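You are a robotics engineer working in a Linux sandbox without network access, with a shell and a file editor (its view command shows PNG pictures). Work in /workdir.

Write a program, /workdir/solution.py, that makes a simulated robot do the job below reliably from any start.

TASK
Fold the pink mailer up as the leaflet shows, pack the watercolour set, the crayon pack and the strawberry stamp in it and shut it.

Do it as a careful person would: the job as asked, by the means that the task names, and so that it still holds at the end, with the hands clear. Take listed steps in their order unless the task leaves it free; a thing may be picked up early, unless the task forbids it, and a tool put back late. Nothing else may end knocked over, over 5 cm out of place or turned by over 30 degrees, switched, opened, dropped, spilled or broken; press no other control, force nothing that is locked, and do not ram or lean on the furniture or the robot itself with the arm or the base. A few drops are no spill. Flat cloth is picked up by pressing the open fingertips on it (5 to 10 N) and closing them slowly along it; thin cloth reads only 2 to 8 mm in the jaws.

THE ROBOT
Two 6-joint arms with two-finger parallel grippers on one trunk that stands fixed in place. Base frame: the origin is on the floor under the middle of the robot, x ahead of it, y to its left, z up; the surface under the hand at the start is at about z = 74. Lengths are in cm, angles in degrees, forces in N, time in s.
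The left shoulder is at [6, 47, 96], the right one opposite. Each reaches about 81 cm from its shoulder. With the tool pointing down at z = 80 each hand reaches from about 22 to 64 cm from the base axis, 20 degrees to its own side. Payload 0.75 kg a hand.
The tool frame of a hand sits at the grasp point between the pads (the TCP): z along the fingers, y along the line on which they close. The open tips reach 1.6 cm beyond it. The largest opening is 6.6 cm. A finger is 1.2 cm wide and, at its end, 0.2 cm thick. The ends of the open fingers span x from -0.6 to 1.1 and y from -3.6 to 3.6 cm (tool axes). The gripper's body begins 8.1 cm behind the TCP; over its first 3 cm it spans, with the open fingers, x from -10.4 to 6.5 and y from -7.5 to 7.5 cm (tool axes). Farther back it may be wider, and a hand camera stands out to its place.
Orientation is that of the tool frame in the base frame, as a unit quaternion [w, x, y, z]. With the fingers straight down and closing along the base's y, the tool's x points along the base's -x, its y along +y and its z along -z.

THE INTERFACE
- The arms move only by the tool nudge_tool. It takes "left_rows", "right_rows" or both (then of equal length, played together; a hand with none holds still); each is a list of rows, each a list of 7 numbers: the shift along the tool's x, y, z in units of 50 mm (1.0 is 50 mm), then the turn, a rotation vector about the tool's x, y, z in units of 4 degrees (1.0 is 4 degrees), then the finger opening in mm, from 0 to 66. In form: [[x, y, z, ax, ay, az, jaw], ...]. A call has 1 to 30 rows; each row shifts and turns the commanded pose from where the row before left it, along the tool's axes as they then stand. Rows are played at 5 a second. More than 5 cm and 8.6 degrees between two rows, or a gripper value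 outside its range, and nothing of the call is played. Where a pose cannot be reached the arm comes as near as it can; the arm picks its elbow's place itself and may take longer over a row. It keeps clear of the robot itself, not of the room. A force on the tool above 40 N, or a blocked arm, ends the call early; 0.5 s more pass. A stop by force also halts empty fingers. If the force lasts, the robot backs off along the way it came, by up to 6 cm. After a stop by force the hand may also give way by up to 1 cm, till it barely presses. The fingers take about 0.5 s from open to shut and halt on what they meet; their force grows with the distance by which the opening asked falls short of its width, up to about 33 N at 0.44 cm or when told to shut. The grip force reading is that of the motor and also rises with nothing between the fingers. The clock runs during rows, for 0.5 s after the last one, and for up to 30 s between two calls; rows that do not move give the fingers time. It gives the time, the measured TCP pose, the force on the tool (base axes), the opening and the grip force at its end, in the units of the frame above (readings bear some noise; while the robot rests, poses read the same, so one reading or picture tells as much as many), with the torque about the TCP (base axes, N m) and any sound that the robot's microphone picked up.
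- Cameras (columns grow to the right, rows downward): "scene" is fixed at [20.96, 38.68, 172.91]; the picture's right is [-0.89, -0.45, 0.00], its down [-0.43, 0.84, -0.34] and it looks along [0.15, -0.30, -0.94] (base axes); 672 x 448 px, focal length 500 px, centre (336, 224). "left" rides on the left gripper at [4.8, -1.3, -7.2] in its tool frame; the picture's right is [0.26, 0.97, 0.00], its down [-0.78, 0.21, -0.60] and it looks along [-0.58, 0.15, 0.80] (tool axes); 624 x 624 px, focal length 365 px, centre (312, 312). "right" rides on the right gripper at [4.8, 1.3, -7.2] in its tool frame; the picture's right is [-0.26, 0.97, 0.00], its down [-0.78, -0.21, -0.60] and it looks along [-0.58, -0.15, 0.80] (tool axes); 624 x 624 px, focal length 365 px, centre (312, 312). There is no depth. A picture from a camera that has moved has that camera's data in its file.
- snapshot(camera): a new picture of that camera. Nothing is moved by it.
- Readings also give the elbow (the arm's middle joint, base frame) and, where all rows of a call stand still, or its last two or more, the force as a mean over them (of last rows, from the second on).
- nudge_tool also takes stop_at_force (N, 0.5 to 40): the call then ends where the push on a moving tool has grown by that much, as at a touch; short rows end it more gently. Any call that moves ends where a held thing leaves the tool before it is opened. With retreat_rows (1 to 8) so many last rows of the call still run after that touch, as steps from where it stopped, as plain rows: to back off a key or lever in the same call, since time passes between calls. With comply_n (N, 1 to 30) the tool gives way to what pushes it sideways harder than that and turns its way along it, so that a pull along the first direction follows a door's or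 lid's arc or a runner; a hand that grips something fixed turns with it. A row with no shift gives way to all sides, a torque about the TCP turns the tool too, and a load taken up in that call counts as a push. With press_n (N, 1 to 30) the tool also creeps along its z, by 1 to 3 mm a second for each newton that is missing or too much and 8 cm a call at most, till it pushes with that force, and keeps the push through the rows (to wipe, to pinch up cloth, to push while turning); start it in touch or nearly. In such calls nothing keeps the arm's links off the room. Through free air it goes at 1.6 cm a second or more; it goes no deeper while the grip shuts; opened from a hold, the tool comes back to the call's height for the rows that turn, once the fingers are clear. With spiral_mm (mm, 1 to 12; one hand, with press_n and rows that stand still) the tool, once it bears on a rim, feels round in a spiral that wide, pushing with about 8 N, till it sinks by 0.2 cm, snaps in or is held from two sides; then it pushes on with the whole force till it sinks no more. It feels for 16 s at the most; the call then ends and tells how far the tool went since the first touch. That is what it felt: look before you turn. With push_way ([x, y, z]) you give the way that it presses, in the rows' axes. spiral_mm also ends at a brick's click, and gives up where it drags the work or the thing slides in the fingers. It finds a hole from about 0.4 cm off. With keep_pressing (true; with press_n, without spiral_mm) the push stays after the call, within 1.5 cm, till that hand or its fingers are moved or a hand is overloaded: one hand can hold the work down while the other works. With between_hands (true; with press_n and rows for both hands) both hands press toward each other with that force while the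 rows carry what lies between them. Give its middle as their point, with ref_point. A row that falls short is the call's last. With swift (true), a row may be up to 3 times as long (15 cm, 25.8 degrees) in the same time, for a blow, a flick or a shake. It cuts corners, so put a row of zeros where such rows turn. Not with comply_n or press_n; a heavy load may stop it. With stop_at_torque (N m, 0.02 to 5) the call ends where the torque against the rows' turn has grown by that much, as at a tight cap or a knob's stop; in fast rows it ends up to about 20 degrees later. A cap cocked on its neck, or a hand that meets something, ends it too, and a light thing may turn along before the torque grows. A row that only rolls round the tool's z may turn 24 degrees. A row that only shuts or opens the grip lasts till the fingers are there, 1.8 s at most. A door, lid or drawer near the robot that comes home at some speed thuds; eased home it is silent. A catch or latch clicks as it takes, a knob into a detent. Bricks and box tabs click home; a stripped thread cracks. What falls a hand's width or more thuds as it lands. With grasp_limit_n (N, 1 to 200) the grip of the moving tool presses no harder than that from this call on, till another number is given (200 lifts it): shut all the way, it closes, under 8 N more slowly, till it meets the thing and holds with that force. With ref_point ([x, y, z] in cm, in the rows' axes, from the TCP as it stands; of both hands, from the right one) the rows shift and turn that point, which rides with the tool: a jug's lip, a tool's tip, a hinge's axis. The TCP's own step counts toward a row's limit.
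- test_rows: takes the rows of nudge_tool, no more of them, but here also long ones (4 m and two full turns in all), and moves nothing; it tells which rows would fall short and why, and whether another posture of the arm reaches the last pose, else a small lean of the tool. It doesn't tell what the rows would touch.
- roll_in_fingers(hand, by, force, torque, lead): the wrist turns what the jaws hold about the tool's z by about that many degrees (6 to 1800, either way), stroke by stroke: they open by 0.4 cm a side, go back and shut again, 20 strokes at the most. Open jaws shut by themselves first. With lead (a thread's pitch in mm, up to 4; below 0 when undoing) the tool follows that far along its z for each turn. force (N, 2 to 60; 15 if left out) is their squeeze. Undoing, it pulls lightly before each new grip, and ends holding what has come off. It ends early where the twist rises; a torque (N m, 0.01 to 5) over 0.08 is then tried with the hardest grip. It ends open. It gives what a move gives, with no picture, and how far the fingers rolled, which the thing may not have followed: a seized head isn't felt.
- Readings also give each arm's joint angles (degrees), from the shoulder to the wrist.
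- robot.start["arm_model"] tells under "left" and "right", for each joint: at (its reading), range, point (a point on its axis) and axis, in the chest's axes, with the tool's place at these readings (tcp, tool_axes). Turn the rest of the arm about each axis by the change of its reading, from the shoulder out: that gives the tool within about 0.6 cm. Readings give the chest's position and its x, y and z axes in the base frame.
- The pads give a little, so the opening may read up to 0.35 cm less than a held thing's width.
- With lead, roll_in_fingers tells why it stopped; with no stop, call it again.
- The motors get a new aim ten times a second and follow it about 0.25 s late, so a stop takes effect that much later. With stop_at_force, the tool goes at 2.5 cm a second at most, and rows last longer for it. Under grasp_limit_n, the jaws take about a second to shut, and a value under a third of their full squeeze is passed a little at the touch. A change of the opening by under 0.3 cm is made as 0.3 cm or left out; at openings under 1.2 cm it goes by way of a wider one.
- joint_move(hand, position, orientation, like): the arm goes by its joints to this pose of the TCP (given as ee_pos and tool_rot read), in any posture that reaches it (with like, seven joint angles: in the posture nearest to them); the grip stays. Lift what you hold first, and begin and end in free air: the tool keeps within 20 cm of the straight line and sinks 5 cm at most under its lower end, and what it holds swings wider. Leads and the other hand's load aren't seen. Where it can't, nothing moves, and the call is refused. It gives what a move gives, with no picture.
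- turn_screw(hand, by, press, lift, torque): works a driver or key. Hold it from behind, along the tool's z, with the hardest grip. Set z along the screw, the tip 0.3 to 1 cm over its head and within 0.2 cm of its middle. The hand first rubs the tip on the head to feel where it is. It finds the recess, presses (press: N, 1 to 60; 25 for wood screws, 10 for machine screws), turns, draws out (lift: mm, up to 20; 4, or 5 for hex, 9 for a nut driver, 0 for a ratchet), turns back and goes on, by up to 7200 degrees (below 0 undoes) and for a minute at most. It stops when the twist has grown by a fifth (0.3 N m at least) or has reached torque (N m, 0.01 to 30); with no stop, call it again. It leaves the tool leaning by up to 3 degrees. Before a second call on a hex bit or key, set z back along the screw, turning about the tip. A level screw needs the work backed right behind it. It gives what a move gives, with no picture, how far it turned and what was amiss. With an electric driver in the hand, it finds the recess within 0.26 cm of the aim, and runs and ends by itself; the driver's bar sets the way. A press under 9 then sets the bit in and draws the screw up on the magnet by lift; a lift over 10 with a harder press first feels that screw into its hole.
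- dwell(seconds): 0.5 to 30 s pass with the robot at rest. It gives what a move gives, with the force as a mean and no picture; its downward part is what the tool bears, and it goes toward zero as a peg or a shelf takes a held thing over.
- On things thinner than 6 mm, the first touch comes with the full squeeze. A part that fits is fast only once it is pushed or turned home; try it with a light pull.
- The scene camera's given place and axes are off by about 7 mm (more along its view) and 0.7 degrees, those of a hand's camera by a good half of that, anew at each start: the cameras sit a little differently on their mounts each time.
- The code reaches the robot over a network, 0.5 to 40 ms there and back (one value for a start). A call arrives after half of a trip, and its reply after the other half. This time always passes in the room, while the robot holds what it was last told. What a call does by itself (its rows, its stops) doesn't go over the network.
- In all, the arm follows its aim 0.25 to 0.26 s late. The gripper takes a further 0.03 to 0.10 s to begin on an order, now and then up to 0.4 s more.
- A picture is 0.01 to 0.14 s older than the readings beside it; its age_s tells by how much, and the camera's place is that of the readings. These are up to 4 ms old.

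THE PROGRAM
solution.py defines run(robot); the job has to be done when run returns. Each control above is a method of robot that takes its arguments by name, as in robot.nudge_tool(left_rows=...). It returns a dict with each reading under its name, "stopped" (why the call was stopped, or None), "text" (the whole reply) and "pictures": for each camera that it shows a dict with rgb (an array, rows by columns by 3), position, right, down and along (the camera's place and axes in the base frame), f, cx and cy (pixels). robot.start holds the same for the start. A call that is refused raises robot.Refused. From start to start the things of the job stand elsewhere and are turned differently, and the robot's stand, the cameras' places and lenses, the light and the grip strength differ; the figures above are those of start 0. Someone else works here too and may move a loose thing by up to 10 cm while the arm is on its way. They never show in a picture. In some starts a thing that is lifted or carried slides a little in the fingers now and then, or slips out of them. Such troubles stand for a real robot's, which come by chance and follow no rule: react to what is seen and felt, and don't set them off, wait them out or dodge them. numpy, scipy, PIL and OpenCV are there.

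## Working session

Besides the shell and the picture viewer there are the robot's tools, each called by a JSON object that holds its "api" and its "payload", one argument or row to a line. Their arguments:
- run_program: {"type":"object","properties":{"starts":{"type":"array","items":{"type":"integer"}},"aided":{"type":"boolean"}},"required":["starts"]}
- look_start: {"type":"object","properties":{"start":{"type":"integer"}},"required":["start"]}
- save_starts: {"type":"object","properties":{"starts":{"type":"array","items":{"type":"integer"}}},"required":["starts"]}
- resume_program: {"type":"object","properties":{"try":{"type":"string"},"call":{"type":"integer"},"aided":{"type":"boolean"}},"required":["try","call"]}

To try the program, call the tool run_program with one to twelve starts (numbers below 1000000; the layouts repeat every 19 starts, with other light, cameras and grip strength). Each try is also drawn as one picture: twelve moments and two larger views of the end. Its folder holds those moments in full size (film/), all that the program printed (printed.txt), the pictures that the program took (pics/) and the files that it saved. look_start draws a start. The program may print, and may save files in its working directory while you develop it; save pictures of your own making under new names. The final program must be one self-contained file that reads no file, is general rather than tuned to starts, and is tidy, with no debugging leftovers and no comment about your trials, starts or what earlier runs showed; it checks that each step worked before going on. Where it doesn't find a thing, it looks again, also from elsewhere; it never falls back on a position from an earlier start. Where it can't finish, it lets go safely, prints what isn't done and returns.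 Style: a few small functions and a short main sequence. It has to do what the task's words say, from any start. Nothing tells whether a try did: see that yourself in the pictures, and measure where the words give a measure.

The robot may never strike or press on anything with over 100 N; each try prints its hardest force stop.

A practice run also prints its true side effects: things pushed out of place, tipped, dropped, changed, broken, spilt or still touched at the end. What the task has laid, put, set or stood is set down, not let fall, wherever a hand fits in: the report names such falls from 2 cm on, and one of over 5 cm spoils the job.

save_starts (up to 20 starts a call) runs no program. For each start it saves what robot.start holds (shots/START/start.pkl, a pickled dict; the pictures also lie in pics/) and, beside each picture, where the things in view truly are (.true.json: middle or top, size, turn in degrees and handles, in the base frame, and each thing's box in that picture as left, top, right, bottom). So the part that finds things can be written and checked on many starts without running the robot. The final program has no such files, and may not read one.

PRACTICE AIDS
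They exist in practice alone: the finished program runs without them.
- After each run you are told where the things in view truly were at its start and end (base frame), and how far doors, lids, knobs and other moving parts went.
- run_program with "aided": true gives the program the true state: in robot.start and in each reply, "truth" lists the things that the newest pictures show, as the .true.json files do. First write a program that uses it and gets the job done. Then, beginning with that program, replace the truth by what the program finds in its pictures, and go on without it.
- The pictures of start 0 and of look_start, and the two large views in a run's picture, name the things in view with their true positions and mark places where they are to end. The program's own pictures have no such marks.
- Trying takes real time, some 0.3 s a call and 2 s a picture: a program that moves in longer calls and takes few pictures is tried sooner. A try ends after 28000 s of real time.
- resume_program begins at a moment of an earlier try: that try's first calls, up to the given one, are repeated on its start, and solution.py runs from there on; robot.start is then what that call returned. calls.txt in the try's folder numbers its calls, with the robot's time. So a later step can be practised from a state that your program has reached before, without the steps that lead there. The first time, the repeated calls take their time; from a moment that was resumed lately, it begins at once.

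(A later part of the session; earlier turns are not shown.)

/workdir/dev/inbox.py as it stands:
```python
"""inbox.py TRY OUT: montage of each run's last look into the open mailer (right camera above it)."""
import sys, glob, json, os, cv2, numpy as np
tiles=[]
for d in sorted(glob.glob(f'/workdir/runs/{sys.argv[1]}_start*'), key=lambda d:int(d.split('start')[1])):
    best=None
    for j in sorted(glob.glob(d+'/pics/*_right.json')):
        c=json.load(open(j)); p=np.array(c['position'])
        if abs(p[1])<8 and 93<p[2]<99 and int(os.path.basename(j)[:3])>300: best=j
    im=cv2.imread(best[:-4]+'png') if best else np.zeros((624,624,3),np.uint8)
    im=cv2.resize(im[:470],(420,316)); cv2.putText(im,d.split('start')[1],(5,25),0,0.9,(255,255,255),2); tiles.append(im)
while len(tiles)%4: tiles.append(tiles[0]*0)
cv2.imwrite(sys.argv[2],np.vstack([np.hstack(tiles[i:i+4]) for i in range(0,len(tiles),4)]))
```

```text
truly, at the start (base frame, cm): pink mailer middle [31.0, 2.2, 74.1], turned -102.0 degrees; watercolour set middle [52.5, -29.1, 75.7], turned -86.0 degrees; pink mailer inside top [31.4, 2.2, 74.3], turned -102.0 degrees; crayon pack middle [43.7, -30.0, 75.7], turned -81.0 degrees; strawberry stamp middle [61.2, -28.2, 75.8], turned -79.0 degrees; pink mailer back wall middle [40.9, 0.1, 74.1], turned to -0.0 degrees (shut 90.0, open 0.0); pink mailer right back ear middle [37.9, -13.1, 74.1], turned to 0.0 degrees (shut 90.0, open 0.0); pink mailer right outer wall middle [28.0, -11.7, 74.1], turned to 0.0 degrees (shut 90.0, open 0.0); pink mailer front wall middle [21.2, 4.4, 74.1], turned to 0.0 degrees (shut 90.0, open 0.0); pink mailer lid middle [50.5, -2.0, 74.1], turned to 0.0 degrees (shut 90.0, open 0.0); pink mailer left back ear middle [43.6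, 13.3, 74.1], turned to 0.0 degrees (shut 90.0, open 0.0); pink mailer left outer wall middle [34.1, 16.2, 74.1], turned to 0.0 degrees (shut 90.0, open 0.0); pink mailer right wall top middle [27.2, -15.3, 74.1], turned to 0.0 degrees (shut 90.0, open 0.0); pink mailer right lid wing middle [48.0, -14.0, 74.1], turned to 0.0 degrees (shut 90.0, open 0.0); pink mailer right front ear middle [18.5, -8.8, 74.1], turned to -0.0 degrees (shut 90.0, open 0.0); pink mailer left wall top middle [34.8, 19.8, 74.1], turned to 0.0 degrees (shut 90.0, open 0.0)
truly, at the end (base frame, cm): prize board middle [52.5, -29.1, 74.4], turned -84.0 degrees; pink mailer right wall top middle [40.1, -10.3, 80.9], turned to 94.3 degrees (shut 90.0, open 0.0); pink mailer left wall top middle [38.9, 10.7, 80.9], turned to 94.8 degrees (shut 90.0, open 0.0); pink mailer right outer wall middle [40.1, -10.7, 77.6], turned to 89.6 degrees (shut 90.0, open 0.0); pink mailer right inner wall middle [40.1, -10.0, 77.5], turned to 85.1 degrees (shut 90.0, open 0.0); pink mailer right lid wing middle [40.0, -9.2, 78.2], turned to 96.8 degrees (shut 90.0, open 0.0); pink mailer left outer wall middle [38.8, 11.0, 77.6], turned to 89.6 degrees (shut 90.0, open 0.0); pink mailer left inner wall middle [38.9, 10.3, 77.5], turned to 84.6 degrees (shut 90.0, open 0.0); pink mailer left lid wing middle [38.9, 9.7, 78.2], turned to 92.7 degrees (shut 90.0, open 0.0)
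truly, parts that move: pink mailer back wall turns from 90 (shut) to 0 (open) degrees: -0 at the start, -0 to 91.1 on the way, 91.1 at the end; pink mailer right back ear turns from 90 (shut) to 0 (open) degrees: 0 at the start, -4.4 to 142.8 on the way, 89.6 at the end; pink mailer right outer wall turns from 90 (shut) to 0 (open) degrees: 0 at the start, -1.6 to 90.8 on the way, 89.6 at the end; pink mailer front wall turns from 90 (shut) to 0 (open) degrees: 0 at the start, 0 to 151.6 on the way, 89.2 at the end; pink mailer lid turns from 90 (shut) to 0 (open) degrees: 0 at the start, -14.8 to 91 on the way, 90.9 at the end; pink mailer left back ear turns from 90 (shut) to 0 (open) degrees: 0 at the start, -4.4 to 142.4 on the way, 89.6 at the end; pink mailer left outer wall turns from 90 (shut) to 0 (open) degrees: 0 at the start, 0 to 90.4 on the way, 89.6 at the end; pink mailer right wall top turns from 90 (shut) to 0 (open) degrees: 0 at the start, -0.9 to 98.9 on the way, 94.3 at the end
The mailer is folded, packed and shut.

start 234: the program ran to its end; ended at 1221 s after 467 calls; force stops 0; side effects: none; picture: runs/126_start234/film.png
truly, at the start (base frame, cm): pink mailer middle [26.9, 7.5, 74.1], turned -105.0 degrees; watercolour set middle [37.8, -31.5, 75.7], turned -177.0 degrees; pink mailer inside top [27.3, 7.4, 74.3], turned -105.0 degrees; crayon pack middle [37.0, -22.7, 75.7], turned -172.0 degrees; strawberry stamp middle [38.6, -40.2, 75.8], turned -170.0 degrees; pink mailer back wall middle [36.6, 4.9, 74.1], turned to -0.0 degrees (shut 90.0, open 0.0); pink mailer lid middle [46.2, 2.4, 74.1], turned to 0.0 degrees (shut 90.0, open 0.0); pink mailer right back ear middle [33.0, -8.1, 74.1], turned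 to 0.0 degrees (shut 90.0, open 0.0); pink mailer left back ear middle [39.9, 18.0, 74.1], turned to 0.0 degrees (shut 90.0, open 0.0); pink mailer right lid wing middle [43.1, -9.5, 74.1], turned to 0.0 degrees (shut 90.0, open 0.0); pink mailer right outer wall middle [23.2, -6.2, 74.1], turned to 0.0 degrees (shut 90.0, open 0.0); pink mailer left lid wing middle [49.4, 14.2, 74.1], turned to 0.0 degrees (shut 90.0, open 0.0); pink mailer left outer wall middle [30.5, 21.3, 74.1], turned to 0.0 degrees (shut 90.0, open 0.0); pink mailer right wall top middle [22.3, -9.9, 74.1], turned to 0.0 degrees (shut 90.0, open 0.0); pink mailer front wall middle [17.2, 10.1, 74.1], turned to 0.0 degrees (shut 90.0, open 0.0); pink mailer tuck flap middle [55.4, 0.0, 74.1], turned to -0.0 degrees (shut 90.0, open 0.0)
truly, at the end (base frame, cm): prize board middle [37.8, -31.5, 74.4], turned -175.0 degrees; pink mailer right wall top middle [39.9, -11.2, 80.9], turned to 94.1 degrees (shut 90.0, open 0.0); pink mailer right outer wall middle [39.9, -11.5, 77.6], turned to 89.6 degrees (shut 90.0, open 0.0); pink mailer left wall top middle [39.2, 9.8, 80.9], turned to 94.6 degrees (shut 90.0, open 0.0); pink mailer right inner wall middle [39.9, -10.8, 77.6], turned to 85.3 degrees (shut 90.0, open 0.0); pink mailer right lid wing middle [39.9, -10.2, 78.2], turned to 94.7 degrees (shut 90.0, open 0.0); pink mailer left outer wall middle [39.2, 10.2, 77.6], turned to 89.6 degrees (shut 90.0, open 0.0); pink mailer left lid wing middle [39.3, 9.0, 78.2], turned to 90.0 degrees (shut 90.0, open 0.0); pink mailer left inner wall middle [39.2, 9.4, 77.5], turned to 84.8 degrees (shut 90.0, open 0.0)
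truly, parts that move: pink mailer back wall turns from 90 (shut) to 0 (open) degrees: -0 at the start, -0 to 91.1 on the way, 91.1 at the end; pink mailer lid turns from 90 (shut) to 0 (open) degrees: 0 at the start, -14.1 to 90.9 on the way, 90.9 at the end; pink mailer right back ear turns from 90 (shut) to 0 (open) degrees: 0 at the start, -3.2 to 141 on the way, 89.6 at the end; pink mailer left back ear turns from 90 (shut) to 0 (open) degrees: 0 at the start, -3.2 to 138.9 on the way, 89.6 at the end; pink mailer right lid wing turns from 90 (shut) to 0 (open) degrees: 0 at the start, 0 to 164.1 on the way, 94.7 at the end; pink mailer right outer wall turns from 90 (shut) to 0 (open) degrees: 0 at the start, -3.3 to 90.6 on the way, 89.6 at the end; pink mailer left lid wing turns from 90 (shut) to 0 (open) degrees: 0 at the start, -28.1 to 155.5 on the way, 90 at the end; pink mailer left outer wall turns from 90 (shut) to 0 (open) degrees: 0 at the start, -0.1 to 90.4 on the way, 89.6 at the end
The mailer is folded, packed and shut.

start 235: the program ran to its end; ended at 1237 s after 472 calls; force stops 0; side effects: none; picture: runs/126_start235/film.png
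truly, at the start (base frame, cm): pink mailer middle [30.4, 13.6, 74.1], turned -61.0 degrees; watercolour set middle [40.6, -24.7, 75.7], turned -81.0 degrees; pink mailer inside top [30.7, 13.8, 74.3], turned -61.0 degrees; crayon pack middle [31.9, -26.4, 75.7], turned -76.0 degrees; strawberry stamp middle [49.2, -23.0, 75.8], turned -74.0 degrees; prize board middle [40.6, -24.7, 74.4], turned -79.0 degrees; pink mailer front wall middle [21.6, 8.7, 74.1], turned to 0.0 degrees (shut 90.0, open 0.0); pink mailer right front ear middle [28.3, -3.1, 74.1], turned to -0.0 degrees (shut 90.0, open 0.0); pink mailer right outer wall middle [37.3, 1.1, 74.1], turned to 0.0 degrees (shut 90.0, open 0.0); pink mailer right wall top middle [39.2, -2.1, 74.1], turned to 0.0 degrees (shut 90.0, open 0.0); pink mailer right inner wall middle [41.0, -5.3, 74.1], turned to 0.0 degrees (shut 90.0, open 0.0); pink mailer back wall middle [39.1, 18.5, 74.1], turned to -0.0 degrees (shut 90.0, open 0.0); pink mailer right back ear middle [45.6, 6.7, 74.1], turned to 0.0 degrees (shut 90.0, open 0.0); pink mailer left front ear middle [15.1, 20.5, 74.1], turned to -0.0 degrees (shut 90.0, open 0.0); pink mailer left outer wall middle [23.4, 26.0, 74.1], turned to 0.0 degrees (shut 90.0, open 0.0); pink mailer left wall top middle [21.6, 29.2, 74.1], turned to 0.0 degrees (shut 90.0, open 0.0)
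truly, at the end (base frame, cm): pink mailer middle [37.8, -0.2, 74.1], turned -85.0 degrees; prize board middle [40.6, -24.7, 74.4], turned -79.0 degrees; pink mailer right wall top middle [38.8, -10.7, 80.9], turned to 93.5 degrees (shut 90.0, open 0.0); pink mailer left wall top middle [36.9, 10.2, 80.9], turned to 94.6 degrees (shut 90.0, open 0.0); pink mailer right outer wall middle [38.8, -11.1, 77.6], turned to 89.6 degrees (shut 90.0, open 0.0); pink mailer right inner wall middle [38.7, -10.3, 77.6], turned to 85.9 degrees (shut 90.0, open 0.0); pink mailer right lid wing middle [38.7, -9.8, 78.2], turned to 93.4 degrees (shut 90.0, open 0.0); pink mailer left outer wall middle [36.8, 10.6, 77.6], turned to 89.6 degrees (shut 90.0, open 0.0); pink mailer left inner wall middle [36.9, 9.9, 77.5], turned to 84.8 degrees (shut 90.0, open 0.0); pink mailer left lid wing middle [37.0, 9.2, 78.2], turned to 95.0 degrees (shut 90.0, open 0.0)
truly, parts that move: pink mailer front wall turns from 90 (shut) to 0 (open) degrees: 0 at the start, 0 to 151.1 on the way, 89.2 at the end; pink mailer right front ear turns from 90 (shut) to 0 (open) degrees: -0 at the start, -44.5 to 141.4 on the way, 89.6 at the end; pink mailer right outer wall turns from 90 (shut) to 0 (open) degrees: 0 at the start, -1 to 90.9 on the way, 89.6 at the end; pink mailer right wall top turns from 90 (shut) to 0 (open) degrees: 0 at the start, -1 to 98.2 on the way, 93.5 at the end; pink mailer right inner wall turns from 90 (shut) to 0 (open) degrees: 0 at the start, 0 to 109.4 on the way, 85.9 at the end; pink mailer back wall turns from 90 (shut) to 0 (open) degrees: -0 at the start, -0 to 91.1 on the way, 91.1 at the end; pink mailer right back ear turns from 90 (shut) to 0 (open) degrees: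 0 at the start, -4.8 to 142.7 on the way, 89.6 at the end; pink mailer left front ear turns from 90 (shut) to 0 (open) degrees: -0 at the start, -44.5 to 146.1 on the way, 89.6 at the end
The mailer is folded, packed and shut.

start 236: the program ran to its end; ended at 1261 s after 482 calls; force stops 0; side effects: none; picture: runs/126_start236/film.png
truly, at the start (base frame, cm): pink mailer middle [27.8, 5.0, 74.2], turned -67.0 degrees; watercolour set middle [36.2, -31.0, 75.7], turned 138.0 degrees; pink mailer inside top [28.2, 5.1, 74.3], turned -67.0 degrees; crayon pack middle [41.8, -24.3, 75.8], turned 143.0 degrees; strawberry stamp middle [30.6, -37.8, 75.8], turned 145.0 degrees; pink mailer right outer wall middle [33.4, -8.2, 74.2], turned to 0.0 degrees (shut 90.0, open 0.0); prize board middle [36.2, -31.0, 74.5], turned 140.0 degrees; pink mailer front wall middle [18.6, 1.1, 74.2], turned to -0.0 degrees (shut 90.0, open 0.0); pink mailer back wall middle [37.1, 8.9, 74.1], turned to 0.0 degrees (shut 90.0, open 0.0); pink mailer right front ear middle [23.9, -11.3, 74.2], turned to -0.0 degrees (shut 90.0, open 0.0); pink mailer right wall top middle [34.8, -11.6, 74.2], turned to -0.0 degrees (shut 90.0, open 0.0); pink mailer right back ear middle [42.2, -3.6, 74.1], turned to 0.0 degrees (shut 90.0, open 0.0); pink mailer right inner wall middle [36.2, -15.0, 74.1], turned to -0.0 degrees (shut 90.0, open 0.0); pink mailer left outer wall middle [22.3, 18.1, 74.2], turned to 0.0 degrees (shut 90.0, open 0.0); pink mailer lid middle [46.2, 12.7, 74.1], turned to -0.0 degrees (shut 90.0, open 0.0); pink mailer left back ear middle [31.8, 21.2, 74.1], turned to 0.0 degrees (shut 90.0, open 0.0)
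truly, at the end (base frame, cm): prize board middle [36.1, -31.0, 74.4], turned 141.0 degrees; pink mailer right wall top middle [39.7, -10.8, 80.9], turned to 93.2 degrees (shut 90.0, open 0.0); pink mailer left wall top middle [38.3, 10.2, 80.9], turned to 94.0 degrees (shut 90.0, open 0.0); pink mailer right outer wall middle [39.8, -11.1, 77.6], turned to 89.6 degrees (shut 90.0, open 0.0); pink mailer left outer wall middle [38.3, 10.5, 77.6], turned to 89.6 degrees (shut 90.0, open 0.0); pink mailer right inner wall middle [39.7, -10.4, 77.6], turned to 86.2 degrees (shut 90.0, open 0.0); pink mailer right lid wing middle [39.7, -9.8, 78.2], turned to 93.9 degrees (shut 90.0, open 0.0); pink mailer left inner wall middle [38.4, 9.8, 77.6], turned to 85.4 degrees (shut 90.0, open 0.0); pink mailer left lid wing middle [38.4, 9.2, 78.2], turned to 94.9 degrees (shut 90.0, open 0.0)
truly, parts that move: pink mailer right outer wall turns from 90 (shut) to 0 (open) degrees: 0 at the start, -2.6 to 90.5 on the way, 89.6 at the end; pink mailer front wall turns from 90 (shut) to 0 (open) degrees: -0 at the start, -0 to 151.3 on the way, 89.2 at the end; pink mailer back wall turns from 90 (shut) to 0 (open) degrees: 0 at the start, -0.1 to 91.1 on the way, 91.1 at the end; pink mailer right front ear turns from 90 (shut) to 0 (open) degrees: -0 at the start, -44.8 to 142.8 on the way, 89.6 at the end; pink mailer right wall top turns from 90 (shut) to 0 (open) degrees: -0 at the start, -0.9 to 98.6 on the way, 93.2 at the end; pink mailer right back ear turns from 90 (shut) to 0 (open) degrees: 0 at the start, -4.2 to 142.6 on the way, 90 at the end; pink mailer right inner wall turns from 90 (shut) to 0 (open) degrees: -0 at the start, -0 to 109.9 on the way, 86.2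 at the end; pink mailer left outer wall turns from 90 (shut) to 0 (open) degrees: 0 at the start, 0 to 90.4 on the way, 89.6 at the end
The mailer is folded, packed and shut.

start 237: the program ran to its end; ended at 1221 s after 467 calls; force stops 0; side effects: none; picture: runs/126_start237/film.png
truly, at the start (base frame, cm): pink mailer middle [28.3, 14.2, 74.1], turned -80.0 degrees; watercolour set middle [45.3, -32.4, 75.7], turned -29.0 degrees; pink mailer inside top [28.7, 14.3, 74.3], turned -80.0 degrees; crayon pack middle [41.4, -40.2, 75.7], turned -24.0 degrees; strawberry stamp middle [49.2, -24.5, 75.8], turned -22.0 degrees; pink mailer back wall middle [38.2, 16.0, 74.1], turned to -0.0 degrees (shut 90.0, open 0.0); pink mailer right back ear middle [40.5, 2.8, 74.1], turned to 0.0 degrees (shut 90.0, open 0.0); pink mailer right outer wall middle [30.9, 0.2, 74.1], turned to 0.0 degrees (shut 90.0, open 0.0); pink mailer right wall top middle [31.5, -3.5, 74.1], turned to 0.0 degrees (shut 90.0, open 0.0); prize board middle [45.3, -32.4, 74.4], turned -27.0 degrees; pink mailer right inner wall middle [32.2, -7.1, 74.1], turned to 0.0 degrees (shut 90.0, open 0.0); pink mailer front wall middle [18.4, 12.4, 74.1], turned to 0.0 degrees (shut 90.0, open 0.0); pink mailer right lid wing middle [50.2, 5.8, 74.1], turned to 0.0 degrees (shut 90.0, open 0.0); pink mailer right front ear middle [21.0, -0.9, 74.1], turned to -0.0 degrees (shut 90.0, open 0.0); pink mailer lid middle [47.9, 17.8, 74.1], turned to 0.0 degrees (shut 90.0, open 0.0); pink mailer left back ear middle [35.6, 29.3, 74.1], turned to 0.0 degrees (shut 90.0, open 0.0)
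truly, at the end (base frame, cm): prize board middle [45.3, -32.4, 74.4], turned -27.0 degrees; pink mailer right wall top middle [39.4, -11.1, 80.9], turned to 94.5 degrees (shut 90.0, open 0.0); pink mailer left wall top middle [38.4, 9.9, 80.9], turned to 94.3 degrees (shut 90.0, open 0.0); pink mailer right outer wall middle [39.5, -11.4, 77.6], turned to 89.6 degrees (shut 90.0, open 0.0); pink mailer right inner wall middle [39.4, -10.7, 77.5], turned to 84.9 degrees (shut 90.0, open 0.0); pink mailer right lid wing middle [39.4, -10.1, 78.2], turned to 95.0 degrees (shut 90.0, open 0.0); pink mailer left outer wall middle [38.4, 10.2, 77.6], turned to 89.6 degrees (shut 90.0, open 0.0); pink mailer left inner wall middle [38.4, 9.5, 77.5], turned to 85.0 degrees (shut 90.0, open 0.0); pink mailer left lid wing middle [38.5, 8.9, 78.2], turned to 94.8 degrees (shut 90.0, open 0.0)
truly, parts that move: pink mailer back wall turns from 90 (shut) to 0 (open) degrees: -0 at the start, -0 to 91.1 on the way, 91.1 at the end; pink mailer right back ear turns from 90 (shut) to 0 (open) degrees: 0 at the start, -4.9 to 139.7 on the way, 89.6 at the end; pink mailer right outer wall turns from 90 (shut) to 0 (open) degrees: 0 at the start, -1.7 to 91.3 on the way, 89.6 at the end; pink mailer right wall top turns from 90 (shut) to 0 (open) degrees: 0 at the start, -0.8 to 98.1 on the way, 94.5 at the end; pink mailer right inner wall turns from 90 (shut) to 0 (open) degrees: 0 at the start, 0 to 107.1 on the way, 84.9 at the end; pink mailer front wall turns from 90 (shut) to 0 (open) degrees: 0 at the start, 0 to 153.1 on the way, 89.2 at the end; pink mailer right lid wing turns from 90 (shut) to 0 (open) degrees: 0 at the start, -3 to 164.8 on the way, 95 at the end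; pink mailer right front ear turns from 90 (shut) to 0 (open) degrees: -0 at the start, -51.7 to 145.2 on the way, 89.6 at the end
The mailer is folded, packed and shut.

start 238: the program ran to its end; ended at 1258 s after 483 calls; force stops 1, the hardest at 40 N; side effects: none; picture: runs/126_start238/film.png
truly, at the start (base frame, cm): pink mailer middle [26.3, 6.4, 74.1], turned -68.0 degrees; watercolour set middle [44.9, -32.8, 75.7], turned 161.0 degrees; pink mailer inside top [26.7, 6.6, 74.3], turned -68.0 degrees; crayon pack middle [47.4, -24.4, 75.7], turned 166.0 degrees; strawberry stamp middle [42.4, -41.2, 75.8], turned 168.0 degrees; prize board middle [44.9, -32.8, 74.4], turned 163.0 degrees; pink mailer back wall middle [35.7, 10.2, 74.1], turned to -0.0 degrees (shut 90.0, open 0.0); pink mailer right outer wall middle [31.7, -6.8, 74.1], turned to 0.0 degrees (shut 90.0, open 0.0); pink mailer front wall middle [17.1, 2.6, 74.1], turned to 0.0 degrees (shut 90.0, open 0.0); pink mailer right back ear middle [40.6, -2.3, 74.1], turned to 0.0 degrees (shut 90.0, open 0.0); pink mailer right wall top middle [33.2, -10.2, 74.1], turned to 0.0 degrees (shut 90.0, open 0.0); pink mailer right front ear middle [22.3, -9.8, 74.1], turned to -0.0 degrees (shut 90.0, open 0.0); pink mailer left outer wall middle [20.9, 19.6, 74.1], turned to 0.0 degrees (shut 90.0, open 0.0); pink mailer right inner wall middle [34.6, -13.6, 74.1], turned to 0.0 degrees (shut 90.0, open 0.0); pink mailer left back ear middle [30.4, 22.7, 74.1], turned to 0.0 degrees (shut 90.0, open 0.0); pink mailer lid middle [44.8, 14.0, 74.1], turned to 0.0 degrees (shut 90.0, open 0.0)
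truly, at the end (base frame, cm): prize board middle [44.9, -32.8, 74.4], turned 163.0 degrees; pink mailer right wall top middle [39.0, -10.8, 80.9], turned to 92.9 degrees (shut 90.0, open 0.0); pink mailer left wall top middle [37.8, 10.2, 80.9], turned to 94.8 degrees (shut 90.0, open 0.0); pink mailer right outer wall middle [39.0, -11.1, 77.6], turned to 89.6 degrees (shut 90.0, open 0.0); pink mailer right inner wall middle [39.0, -10.4, 77.6], turned to 86.5 degrees (shut 90.0, open 0.0); pink mailer right lid wing middle [39.0, -9.8, 78.2], turned to 94.8 degrees (shut 90.0, open 0.0); pink mailer left outer wall middle [37.8, 10.5, 77.6], turned to 89.6 degrees (shut 90.0, open 0.0); pink mailer left inner wall middle [37.8, 9.8, 77.5], turned to 84.6 degrees (shut 90.0, open 0.0); pink mailer left lid wing middle [37.9, 9.2, 78.2], turned to 93.2 degrees (shut 90.0, open 0.0)
truly, parts that move: pink mailer back wall turns from 90 (shut) to 0 (open) degrees: -0 at the start, -0.1 to 91.1 on the way, 91.1 at the end; pink mailer right outer wall turns from 90 (shut) to 0 (open) degrees: 0 at the start, -2.3 to 90.6 on the way, 89.6 at the end; pink mailer front wall turns from 90 (shut) to 0 (open) degrees: 0 at the start, 0 to 151.2 on the way, 89.2 at the end; pink mailer right back ear turns from 90 (shut) to 0 (open) degrees: 0 at the start, -3.6 to 142.5 on the way, 89.6 at the end; pink mailer right wall top turns from 90 (shut) to 0 (open) degrees: 0 at the start, -0.7 to 98.3 on the way, 92.9 at the end; pink mailer right front ear turns from 90 (shut) to 0 (open) degrees: -0 at the start, -44.8 to 143.5 on the way, 89.6 at the end; pink mailer left outer wall turns from 90 (shut) to 0 (open) degrees: 0 at the start, -0.1 to 90.4 on the way, 89.6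 at the end; pink mailer right inner wall turns from 90 (shut) to 0 (open) degrees: 0 at the start, 0 to 108 on the way, 86.5 at the end
Starting over: stopped in row 9 (left hand): the force on the tool passed its limit at 40 N (the readings are from after the stop); the commanded pose is now the measured one
The mailer is folded, packed and shut.
```

```bash
cd /workdir && cmp solution.py backup_final_v4.py && echo same && wc -l solution.py && python3 dev/inbox.py 126 /tmp/m.png; ls runs | tail -15
```

```text
same
1517 solution.py
125_start225
125_start226
125_start227
126_start216
126_start228
126_start229
126_start230
126_start231
126_start232
126_start233
126_start234
126_start235
126_start236
126_start237
126_start238
```

View /tmp/m.png

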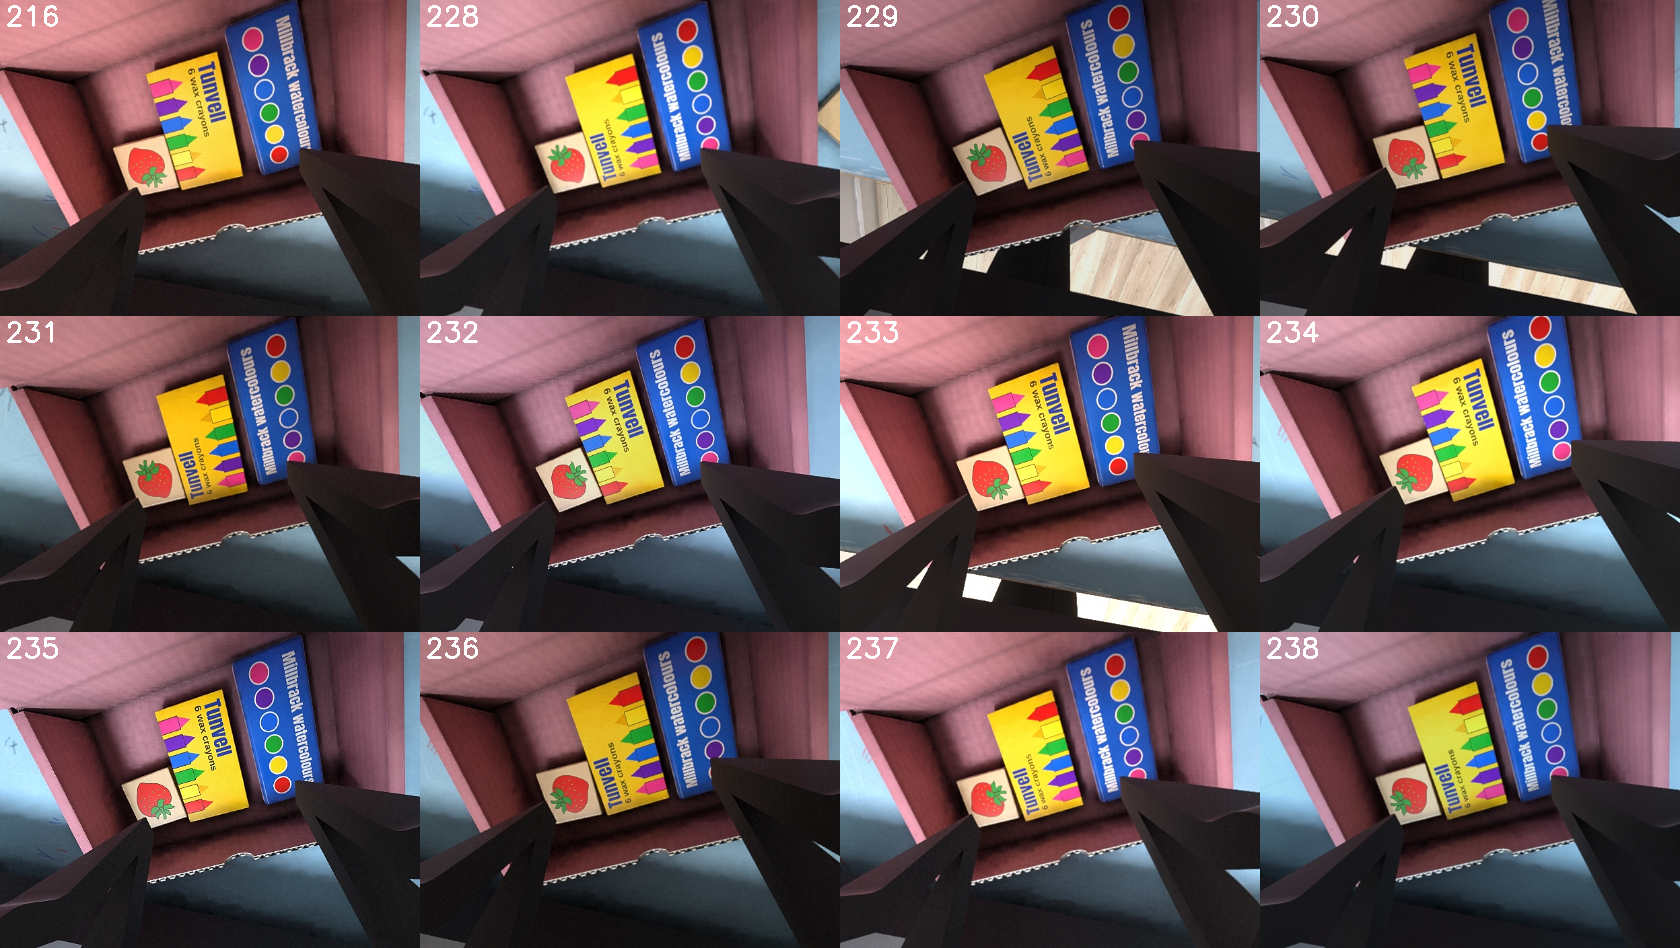

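```bash
cd /workdir && cat dev/inbox.py; ls runs/126_start231; cat runs/126_start231/printed.txt
```

```text
"""inbox.py TRY OUT: montage of each run's last look into the open mailer (right camera above it)."""
import sys, glob, json, os, cv2, numpy as np
tiles=[]
for d in sorted(glob.glob(f'/workdir/runs/{sys.argv[1]}_start*'), key=lambda d:int(d.split('start')[1])):
    best=None
    for j in sorted(glob.glob(d+'/pics/*_right.json')):
        c=json.load(open(j)); p=np.array(c['position'])
        if abs(p[1])<8 and 93<p[2]<99 and int(os.path.basename(j)[:3])>300: best=j
    im=cv2.imread(best[:-4]+'png') if best else np.zeros((624,624,3),np.uint8)
    im=cv2.resize(im[:470],(420,316)); cv2.putText(im,d.split('start')[1],(5,25),0,0.9,(255,255,255),2); tiles.append(im)
while len(tiles)%4: tiles.append(tiles[0]*0)
cv2.imwrite(sys.argv[2],np.vstack([np.hstack(tiles[i:i+4]) for i in range(0,len(tiles),4)]))
calls.txt
film
film.png
pics
printed.txt
solution.py
Starting over: the strawberry stamp has slipped out
Starting over: the strawberry stamp has slipped out
The mailer is folded, packed and shut.
```

{"api": "run_program", "payload": {
  "starts": [239,240,241,242,243,244,245,246,247,248,249,250]
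}}

```text
start 239: the program ran to its end; ended at 1204 s after 463 calls; force stops 0; side effects: none; picture: runs/127_start239/film.png
truly, at the start (base frame, cm): pink mailer middle [32.0, -2.0, 74.2], turned -90.0 degrees; watercolour set middle [42.6, -29.1, 75.7], turned 112.0 degrees; pink mailer inside top [32.4, -2.0, 74.3], turned -90.0 degrees; crayon pack middle [50.6, -25.6, 75.8], turned 117.0 degrees; strawberry stamp middle [34.5, -32.6, 75.8], turned 119.0 degrees; pink mailer front wall middle [22.0, -2.1, 74.2], turned to 0.0 degrees (shut 90.0, open 0.0); pink mailer back wall middle [42.1, -2.0, 74.1], turned to 0.0 degrees (shut 90.0, open 0.0); pink mailer right outer wall middle [32.0, -16.3, 74.2], turned to 0.0 degrees (shut 90.0, open 0.0); pink mailer right front ear middle [22.1, -15.6, 74.2], turned to -0.0 degrees (shut 90.0, open 0.0); pink mailer left outer wall middle [31.9, 12.2, 74.2], turned to 0.0 degrees (shut 90.0, open 0.0); pink mailer left front ear middle [22.0, 11.4, 74.2], turned to -0.0 degrees (shut 90.0, open 0.0); pink mailer right wall top middle [32.1, -20.0, 74.2], turned to -0.0 degrees (shut 90.0, open 0.0); pink mailer right back ear middle [42.0, -15.5, 74.2], turned to 0.0 degrees (shut 90.0, open 0.0); pink mailer left wall top middle [31.9, 15.9, 74.2], turned to -0.0 degrees (shut 90.0, open 0.0); pink mailer left back ear middle [41.9, 11.5, 74.1], turned to 0.0 degrees (shut 90.0, open 0.0); prize board middle [42.6, -29.1, 74.5], turned 114.0 degrees
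truly, at the end (base frame, cm): prize board middle [42.7, -28.1, 74.4], turned 109.0 degrees; pink mailer right wall top middle [38.2, -10.9, 80.9], turned to 93.4 degrees (shut 90.0, open 0.0); pink mailer left wall top middle [37.1, 10.1, 80.9], turned to 94.4 degrees (shut 90.0, open 0.0); pink mailer right outer wall middle [38.3, -11.3, 77.6], turned to 89.6 degrees (shut 90.0, open 0.0); pink mailer right inner wall middle [38.2, -10.5, 77.6], turned to 86.0 degrees (shut 90.0, open 0.0); pink mailer right lid wing middle [38.2, -9.9, 78.2], turned to 94.6 degrees (shut 90.0, open 0.0); pink mailer left outer wall middle [37.0, 10.4, 77.6], turned to 89.6 degrees (shut 90.0, open 0.0); pink mailer left inner wall middle [37.1, 9.7, 77.5], turned to 85.0 degrees (shut 90.0, open 0.0); pink mailer left lid wing middle [37.1, 9.1, 78.2], turned to 94.1 degrees (shut 90.0, open 0.0)
truly, parts that move: pink mailer front wall turns from 90 (shut) to 0 (open) degrees: 0 at the start, 0 to 150.9 on the way, 89.2 at the end; pink mailer back wall turns from 90 (shut) to 0 (open) degrees: 0 at the start, 0 to 91.1 on the way, 91.1 at the end; pink mailer right outer wall turns from 90 (shut) to 0 (open) degrees: 0 at the start, -4.1 to 90.8 on the way, 89.6 at the end; pink mailer right front ear turns from 90 (shut) to 0 (open) degrees: -0 at the start, -43.6 to 142.2 on the way, 89.6 at the end; pink mailer left outer wall turns from 90 (shut) to 0 (open) degrees: 0 at the start, -0.1 to 90.4 on the way, 89.6 at the end; pink mailer left front ear turns from 90 (shut) to 0 (open) degrees: -0 at the start, -43.6 to 142.2 on the way, 89.6 at the end; pink mailer right wall top turns from 90 (shut) to 0 (open) degrees: -0 at the start, -0.9 to 98.2 on the way, 93.4 at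 the end; pink mailer right back ear turns from 90 (shut) to 0 (open) degrees: 0 at the start, -4.5 to 140.1 on the way, 89.6 at the end
The mailer is folded, packed and shut.

start 240: the program ran to its end; ended at 1279 s after 495 calls; force stops 0; side effects: none; picture: runs/127_start240/film.png
truly, at the start (base frame, cm): pink mailer middle [35.2, 18.0, 74.1], turned -125.0 degrees; watercolour set middle [51.1, -25.3, 75.7], turned -76.0 degrees; pink mailer inside top [35.5, 17.8, 74.3], turned -125.0 degrees; crayon pack middle [42.7, -27.7, 75.7], turned -71.0 degrees; strawberry stamp middle [59.6, -22.8, 75.8], turned -69.0 degrees; prize board middle [51.1, -25.3, 74.4], turned -74.0 degrees; pink mailer right lid wing middle [44.6, -3.5, 74.1], turned to 0.0 degrees (shut 90.0, open 0.0); pink mailer right outer wall middle [27.0, 6.4, 74.1], turned to 0.0 degrees (shut 90.0, open 0.0); pink mailer right back ear middle [35.6, 1.3, 74.1], turned to 0.0 degrees (shut 90.0, open 0.0); pink mailer back wall middle [43.4, 12.3, 74.1], turned to -0.0 degrees (shut 90.0, open 0.0); pink mailer right wall top middle [24.9, 3.3, 74.1], turned to 0.0 degrees (shut 90.0, open 0.0); pink mailer front wall middle [27.0, 23.8, 74.1], turned to 0.0 degrees (shut 90.0, open 0.0); pink mailer right front ear middle [19.3, 12.6, 74.1], turned to -0.0 degrees (shut 90.0, open 0.0); pink mailer right inner wall middle [22.8, 0.3, 74.1], turned to 0.0 degrees (shut 90.0, open 0.0); pink mailer lid middle [51.5, 6.6, 74.1], turned to 0.0 degrees (shut 90.0, open 0.0); pink mailer left outer wall middle [43.3, 29.7, 74.1], turned to 0.0 degrees (shut 90.0, open 0.0)
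truly, at the end (base frame, cm): prize board middle [51.1, -25.3, 74.4], turned -74.0 degrees; pink mailer left wall top middle [38.3, 10.8, 80.9], turned to 94.8 degrees (shut 90.0, open 0.0); pink mailer right wall top middle [40.4, -10.1, 80.9], turned to 93.6 degrees (shut 90.0, open 0.0); pink mailer left outer wall middle [38.2, 11.1, 77.6], turned to 89.6 degrees (shut 90.0, open 0.0); pink mailer right outer wall middle [40.4, -10.4, 77.6], turned to 89.6 degrees (shut 90.0, open 0.0); pink mailer left inner wall middle [38.3, 10.4, 77.5], turned to 84.6 degrees (shut 90.0, open 0.0); pink mailer left lid wing middle [38.4, 9.8, 78.2], turned to 93.5 degrees (shut 90.0, open 0.0); pink mailer right inner wall middle [40.4, -9.7, 77.6], turned to 85.8 degrees (shut 90.0, open 0.0); pink mailer right lid wing middle [40.3, -9.0, 78.2], turned to 96.8 degrees (shut 90.0, open 0.0)
truly, parts that move: pink mailer right lid wing turns from 90 (shut) to 0 (open) degrees: 0 at the start, -1.8 to 167.5 on the way, 96.8 at the end; pink mailer right outer wall turns from 90 (shut) to 0 (open) degrees: 0 at the start, -3 to 90.4 on the way, 89.6 at the end; pink mailer right back ear turns from 90 (shut) to 0 (open) degrees: 0 at the start, -5.5 to 143.1 on the way, 89.6 at the end; pink mailer back wall turns from 90 (shut) to 0 (open) degrees: -0 at the start, -0 to 91.1 on the way, 91.1 at the end; pink mailer right wall top turns from 90 (shut) to 0 (open) degrees: 0 at the start, -0.6 to 99.1 on the way, 93.6 at the end; pink mailer front wall turns from 90 (shut) to 0 (open) degrees: 0 at the start, 0 to 150.1 on the way, 89.3 at the end; pink mailer right front ear turns from 90 (shut) to 0 (open) degrees: -0 at the start, -40.3 to 142.4 on the way, 89.6 at the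 end; pink mailer right inner wall turns from 90 (shut) to 0 (open) degrees: 0 at the start, 0 to 108 on the way, 85.8 at the end
The mailer is folded, packed and shut.

start 241: the program ran to its end; ended at 1265 s after 482 calls; force stops 0; side effects: none; picture: runs/127_start241/film.png
truly, at the start (base frame, cm): pink mailer middle [28.5, 3.7, 74.1], turned -68.0 degrees; watercolour set middle [32.0, -33.8, 75.7], turned -101.0 degrees; pink mailer inside top [28.8, 3.8, 74.3], turned -68.0 degrees; crayon pack middle [23.3, -32.4, 75.7], turned -96.0 degrees; strawberry stamp middle [40.7, -35.2, 75.8], turned -94.0 degrees; pink mailer front wall middle [19.2, -0.1, 74.1], turned to 0.0 degrees (shut 90.0, open 0.0); pink mailer right outer wall middle [33.9, -9.5, 74.1], turned to 0.0 degrees (shut 90.0, open 0.0); pink mailer back wall middle [37.8, 7.5, 74.1], turned to -0.0 degrees (shut 90.0, open 0.0); pink mailer right front ear middle [24.4, -12.6, 74.1], turned to -0.0 degrees (shut 90.0, open 0.0); pink mailer right wall top middle [35.3, -13.0, 74.1], turned to 0.0 degrees (shut 90.0, open 0.0); pink mailer right back ear middle [42.8, -5.1, 74.1], turned to 0.0 degrees (shut 90.0, open 0.0); pink mailer right inner wall middle [36.7, -16.4, 74.1], turned to 0.0 degrees (shut 90.0, open 0.0); prize board middle [32.0, -33.8, 74.4], turned -99.0 degrees; pink mailer left outer wall middle [23.1, 16.8, 74.1], turned to 0.0 degrees (shut 90.0, open 0.0); pink mailer left back ear middle [32.5, 19.9, 74.1], turned to 0.0 degrees (shut 90.0, open 0.0); pink mailer lid middle [46.9, 11.2, 74.1], turned to 0.0 degrees (shut 90.0, open 0.0)
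truly, at the end (base frame, cm): prize board middle [32.0, -33.8, 74.4], turned -99.0 degrees; pink mailer right wall top middle [39.1, -10.4, 80.9], turned to 93.5 degrees (shut 90.0, open 0.0); pink mailer left wall top middle [37.7, 10.6, 80.9], turned to 94.3 degrees (shut 90.0, open 0.0); pink mailer right outer wall middle [39.1, -10.7, 77.6], turned to 89.6 degrees (shut 90.0, open 0.0); pink mailer right inner wall middle [39.1, -10.0, 77.6], turned to 85.8 degrees (shut 90.0, open 0.0); pink mailer right lid wing middle [39.0, -9.4, 78.2], turned to 93.8 degrees (shut 90.0, open 0.0); pink mailer left outer wall middle [37.6, 10.9, 77.6], turned to 89.6 degrees (shut 90.0, open 0.0); pink mailer left inner wall middle [37.7, 10.2, 77.5], turned to 85.1 degrees (shut 90.0, open 0.0); pink mailer left lid wing middle [37.7, 9.6, 78.2], turned to 93.7 degrees (shut 90.0, open 0.0)
truly, parts that move: pink mailer front wall turns from 90 (shut) to 0 (open) degrees: 0 at the start, 0 to 150.3 on the way, 89.2 at the end; pink mailer right outer wall turns from 90 (shut) to 0 (open) degrees: 0 at the start, -2.9 to 90.4 on the way, 89.6 at the end; pink mailer back wall turns from 90 (shut) to 0 (open) degrees: -0 at the start, -0 to 91.1 on the way, 91.1 at the end; pink mailer right front ear turns from 90 (shut) to 0 (open) degrees: -0 at the start, -41 to 139.2 on the way, 89.6 at the end; pink mailer right wall top turns from 90 (shut) to 0 (open) degrees: 0 at the start, -0.9 to 98 on the way, 93.5 at the end; pink mailer right back ear turns from 90 (shut) to 0 (open) degrees: 0 at the start, -6.1 to 141.1 on the way, 89.6 at the end; pink mailer right inner wall turns from 90 (shut) to 0 (open) degrees: 0 at the start, 0 to 110.1 on the way, 85.8 at the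 end; pink mailer left outer wall turns from 90 (shut) to 0 (open) degrees: 0 at the start, -0.1 to 90.4 on the way, 89.6 at the end
The mailer is folded, packed and shut.

start 242: the program ran to its end; ended at 1257 s after 475 calls; force stops 1, the hardest at 40 N; side effects: none; picture: runs/127_start242/film.png
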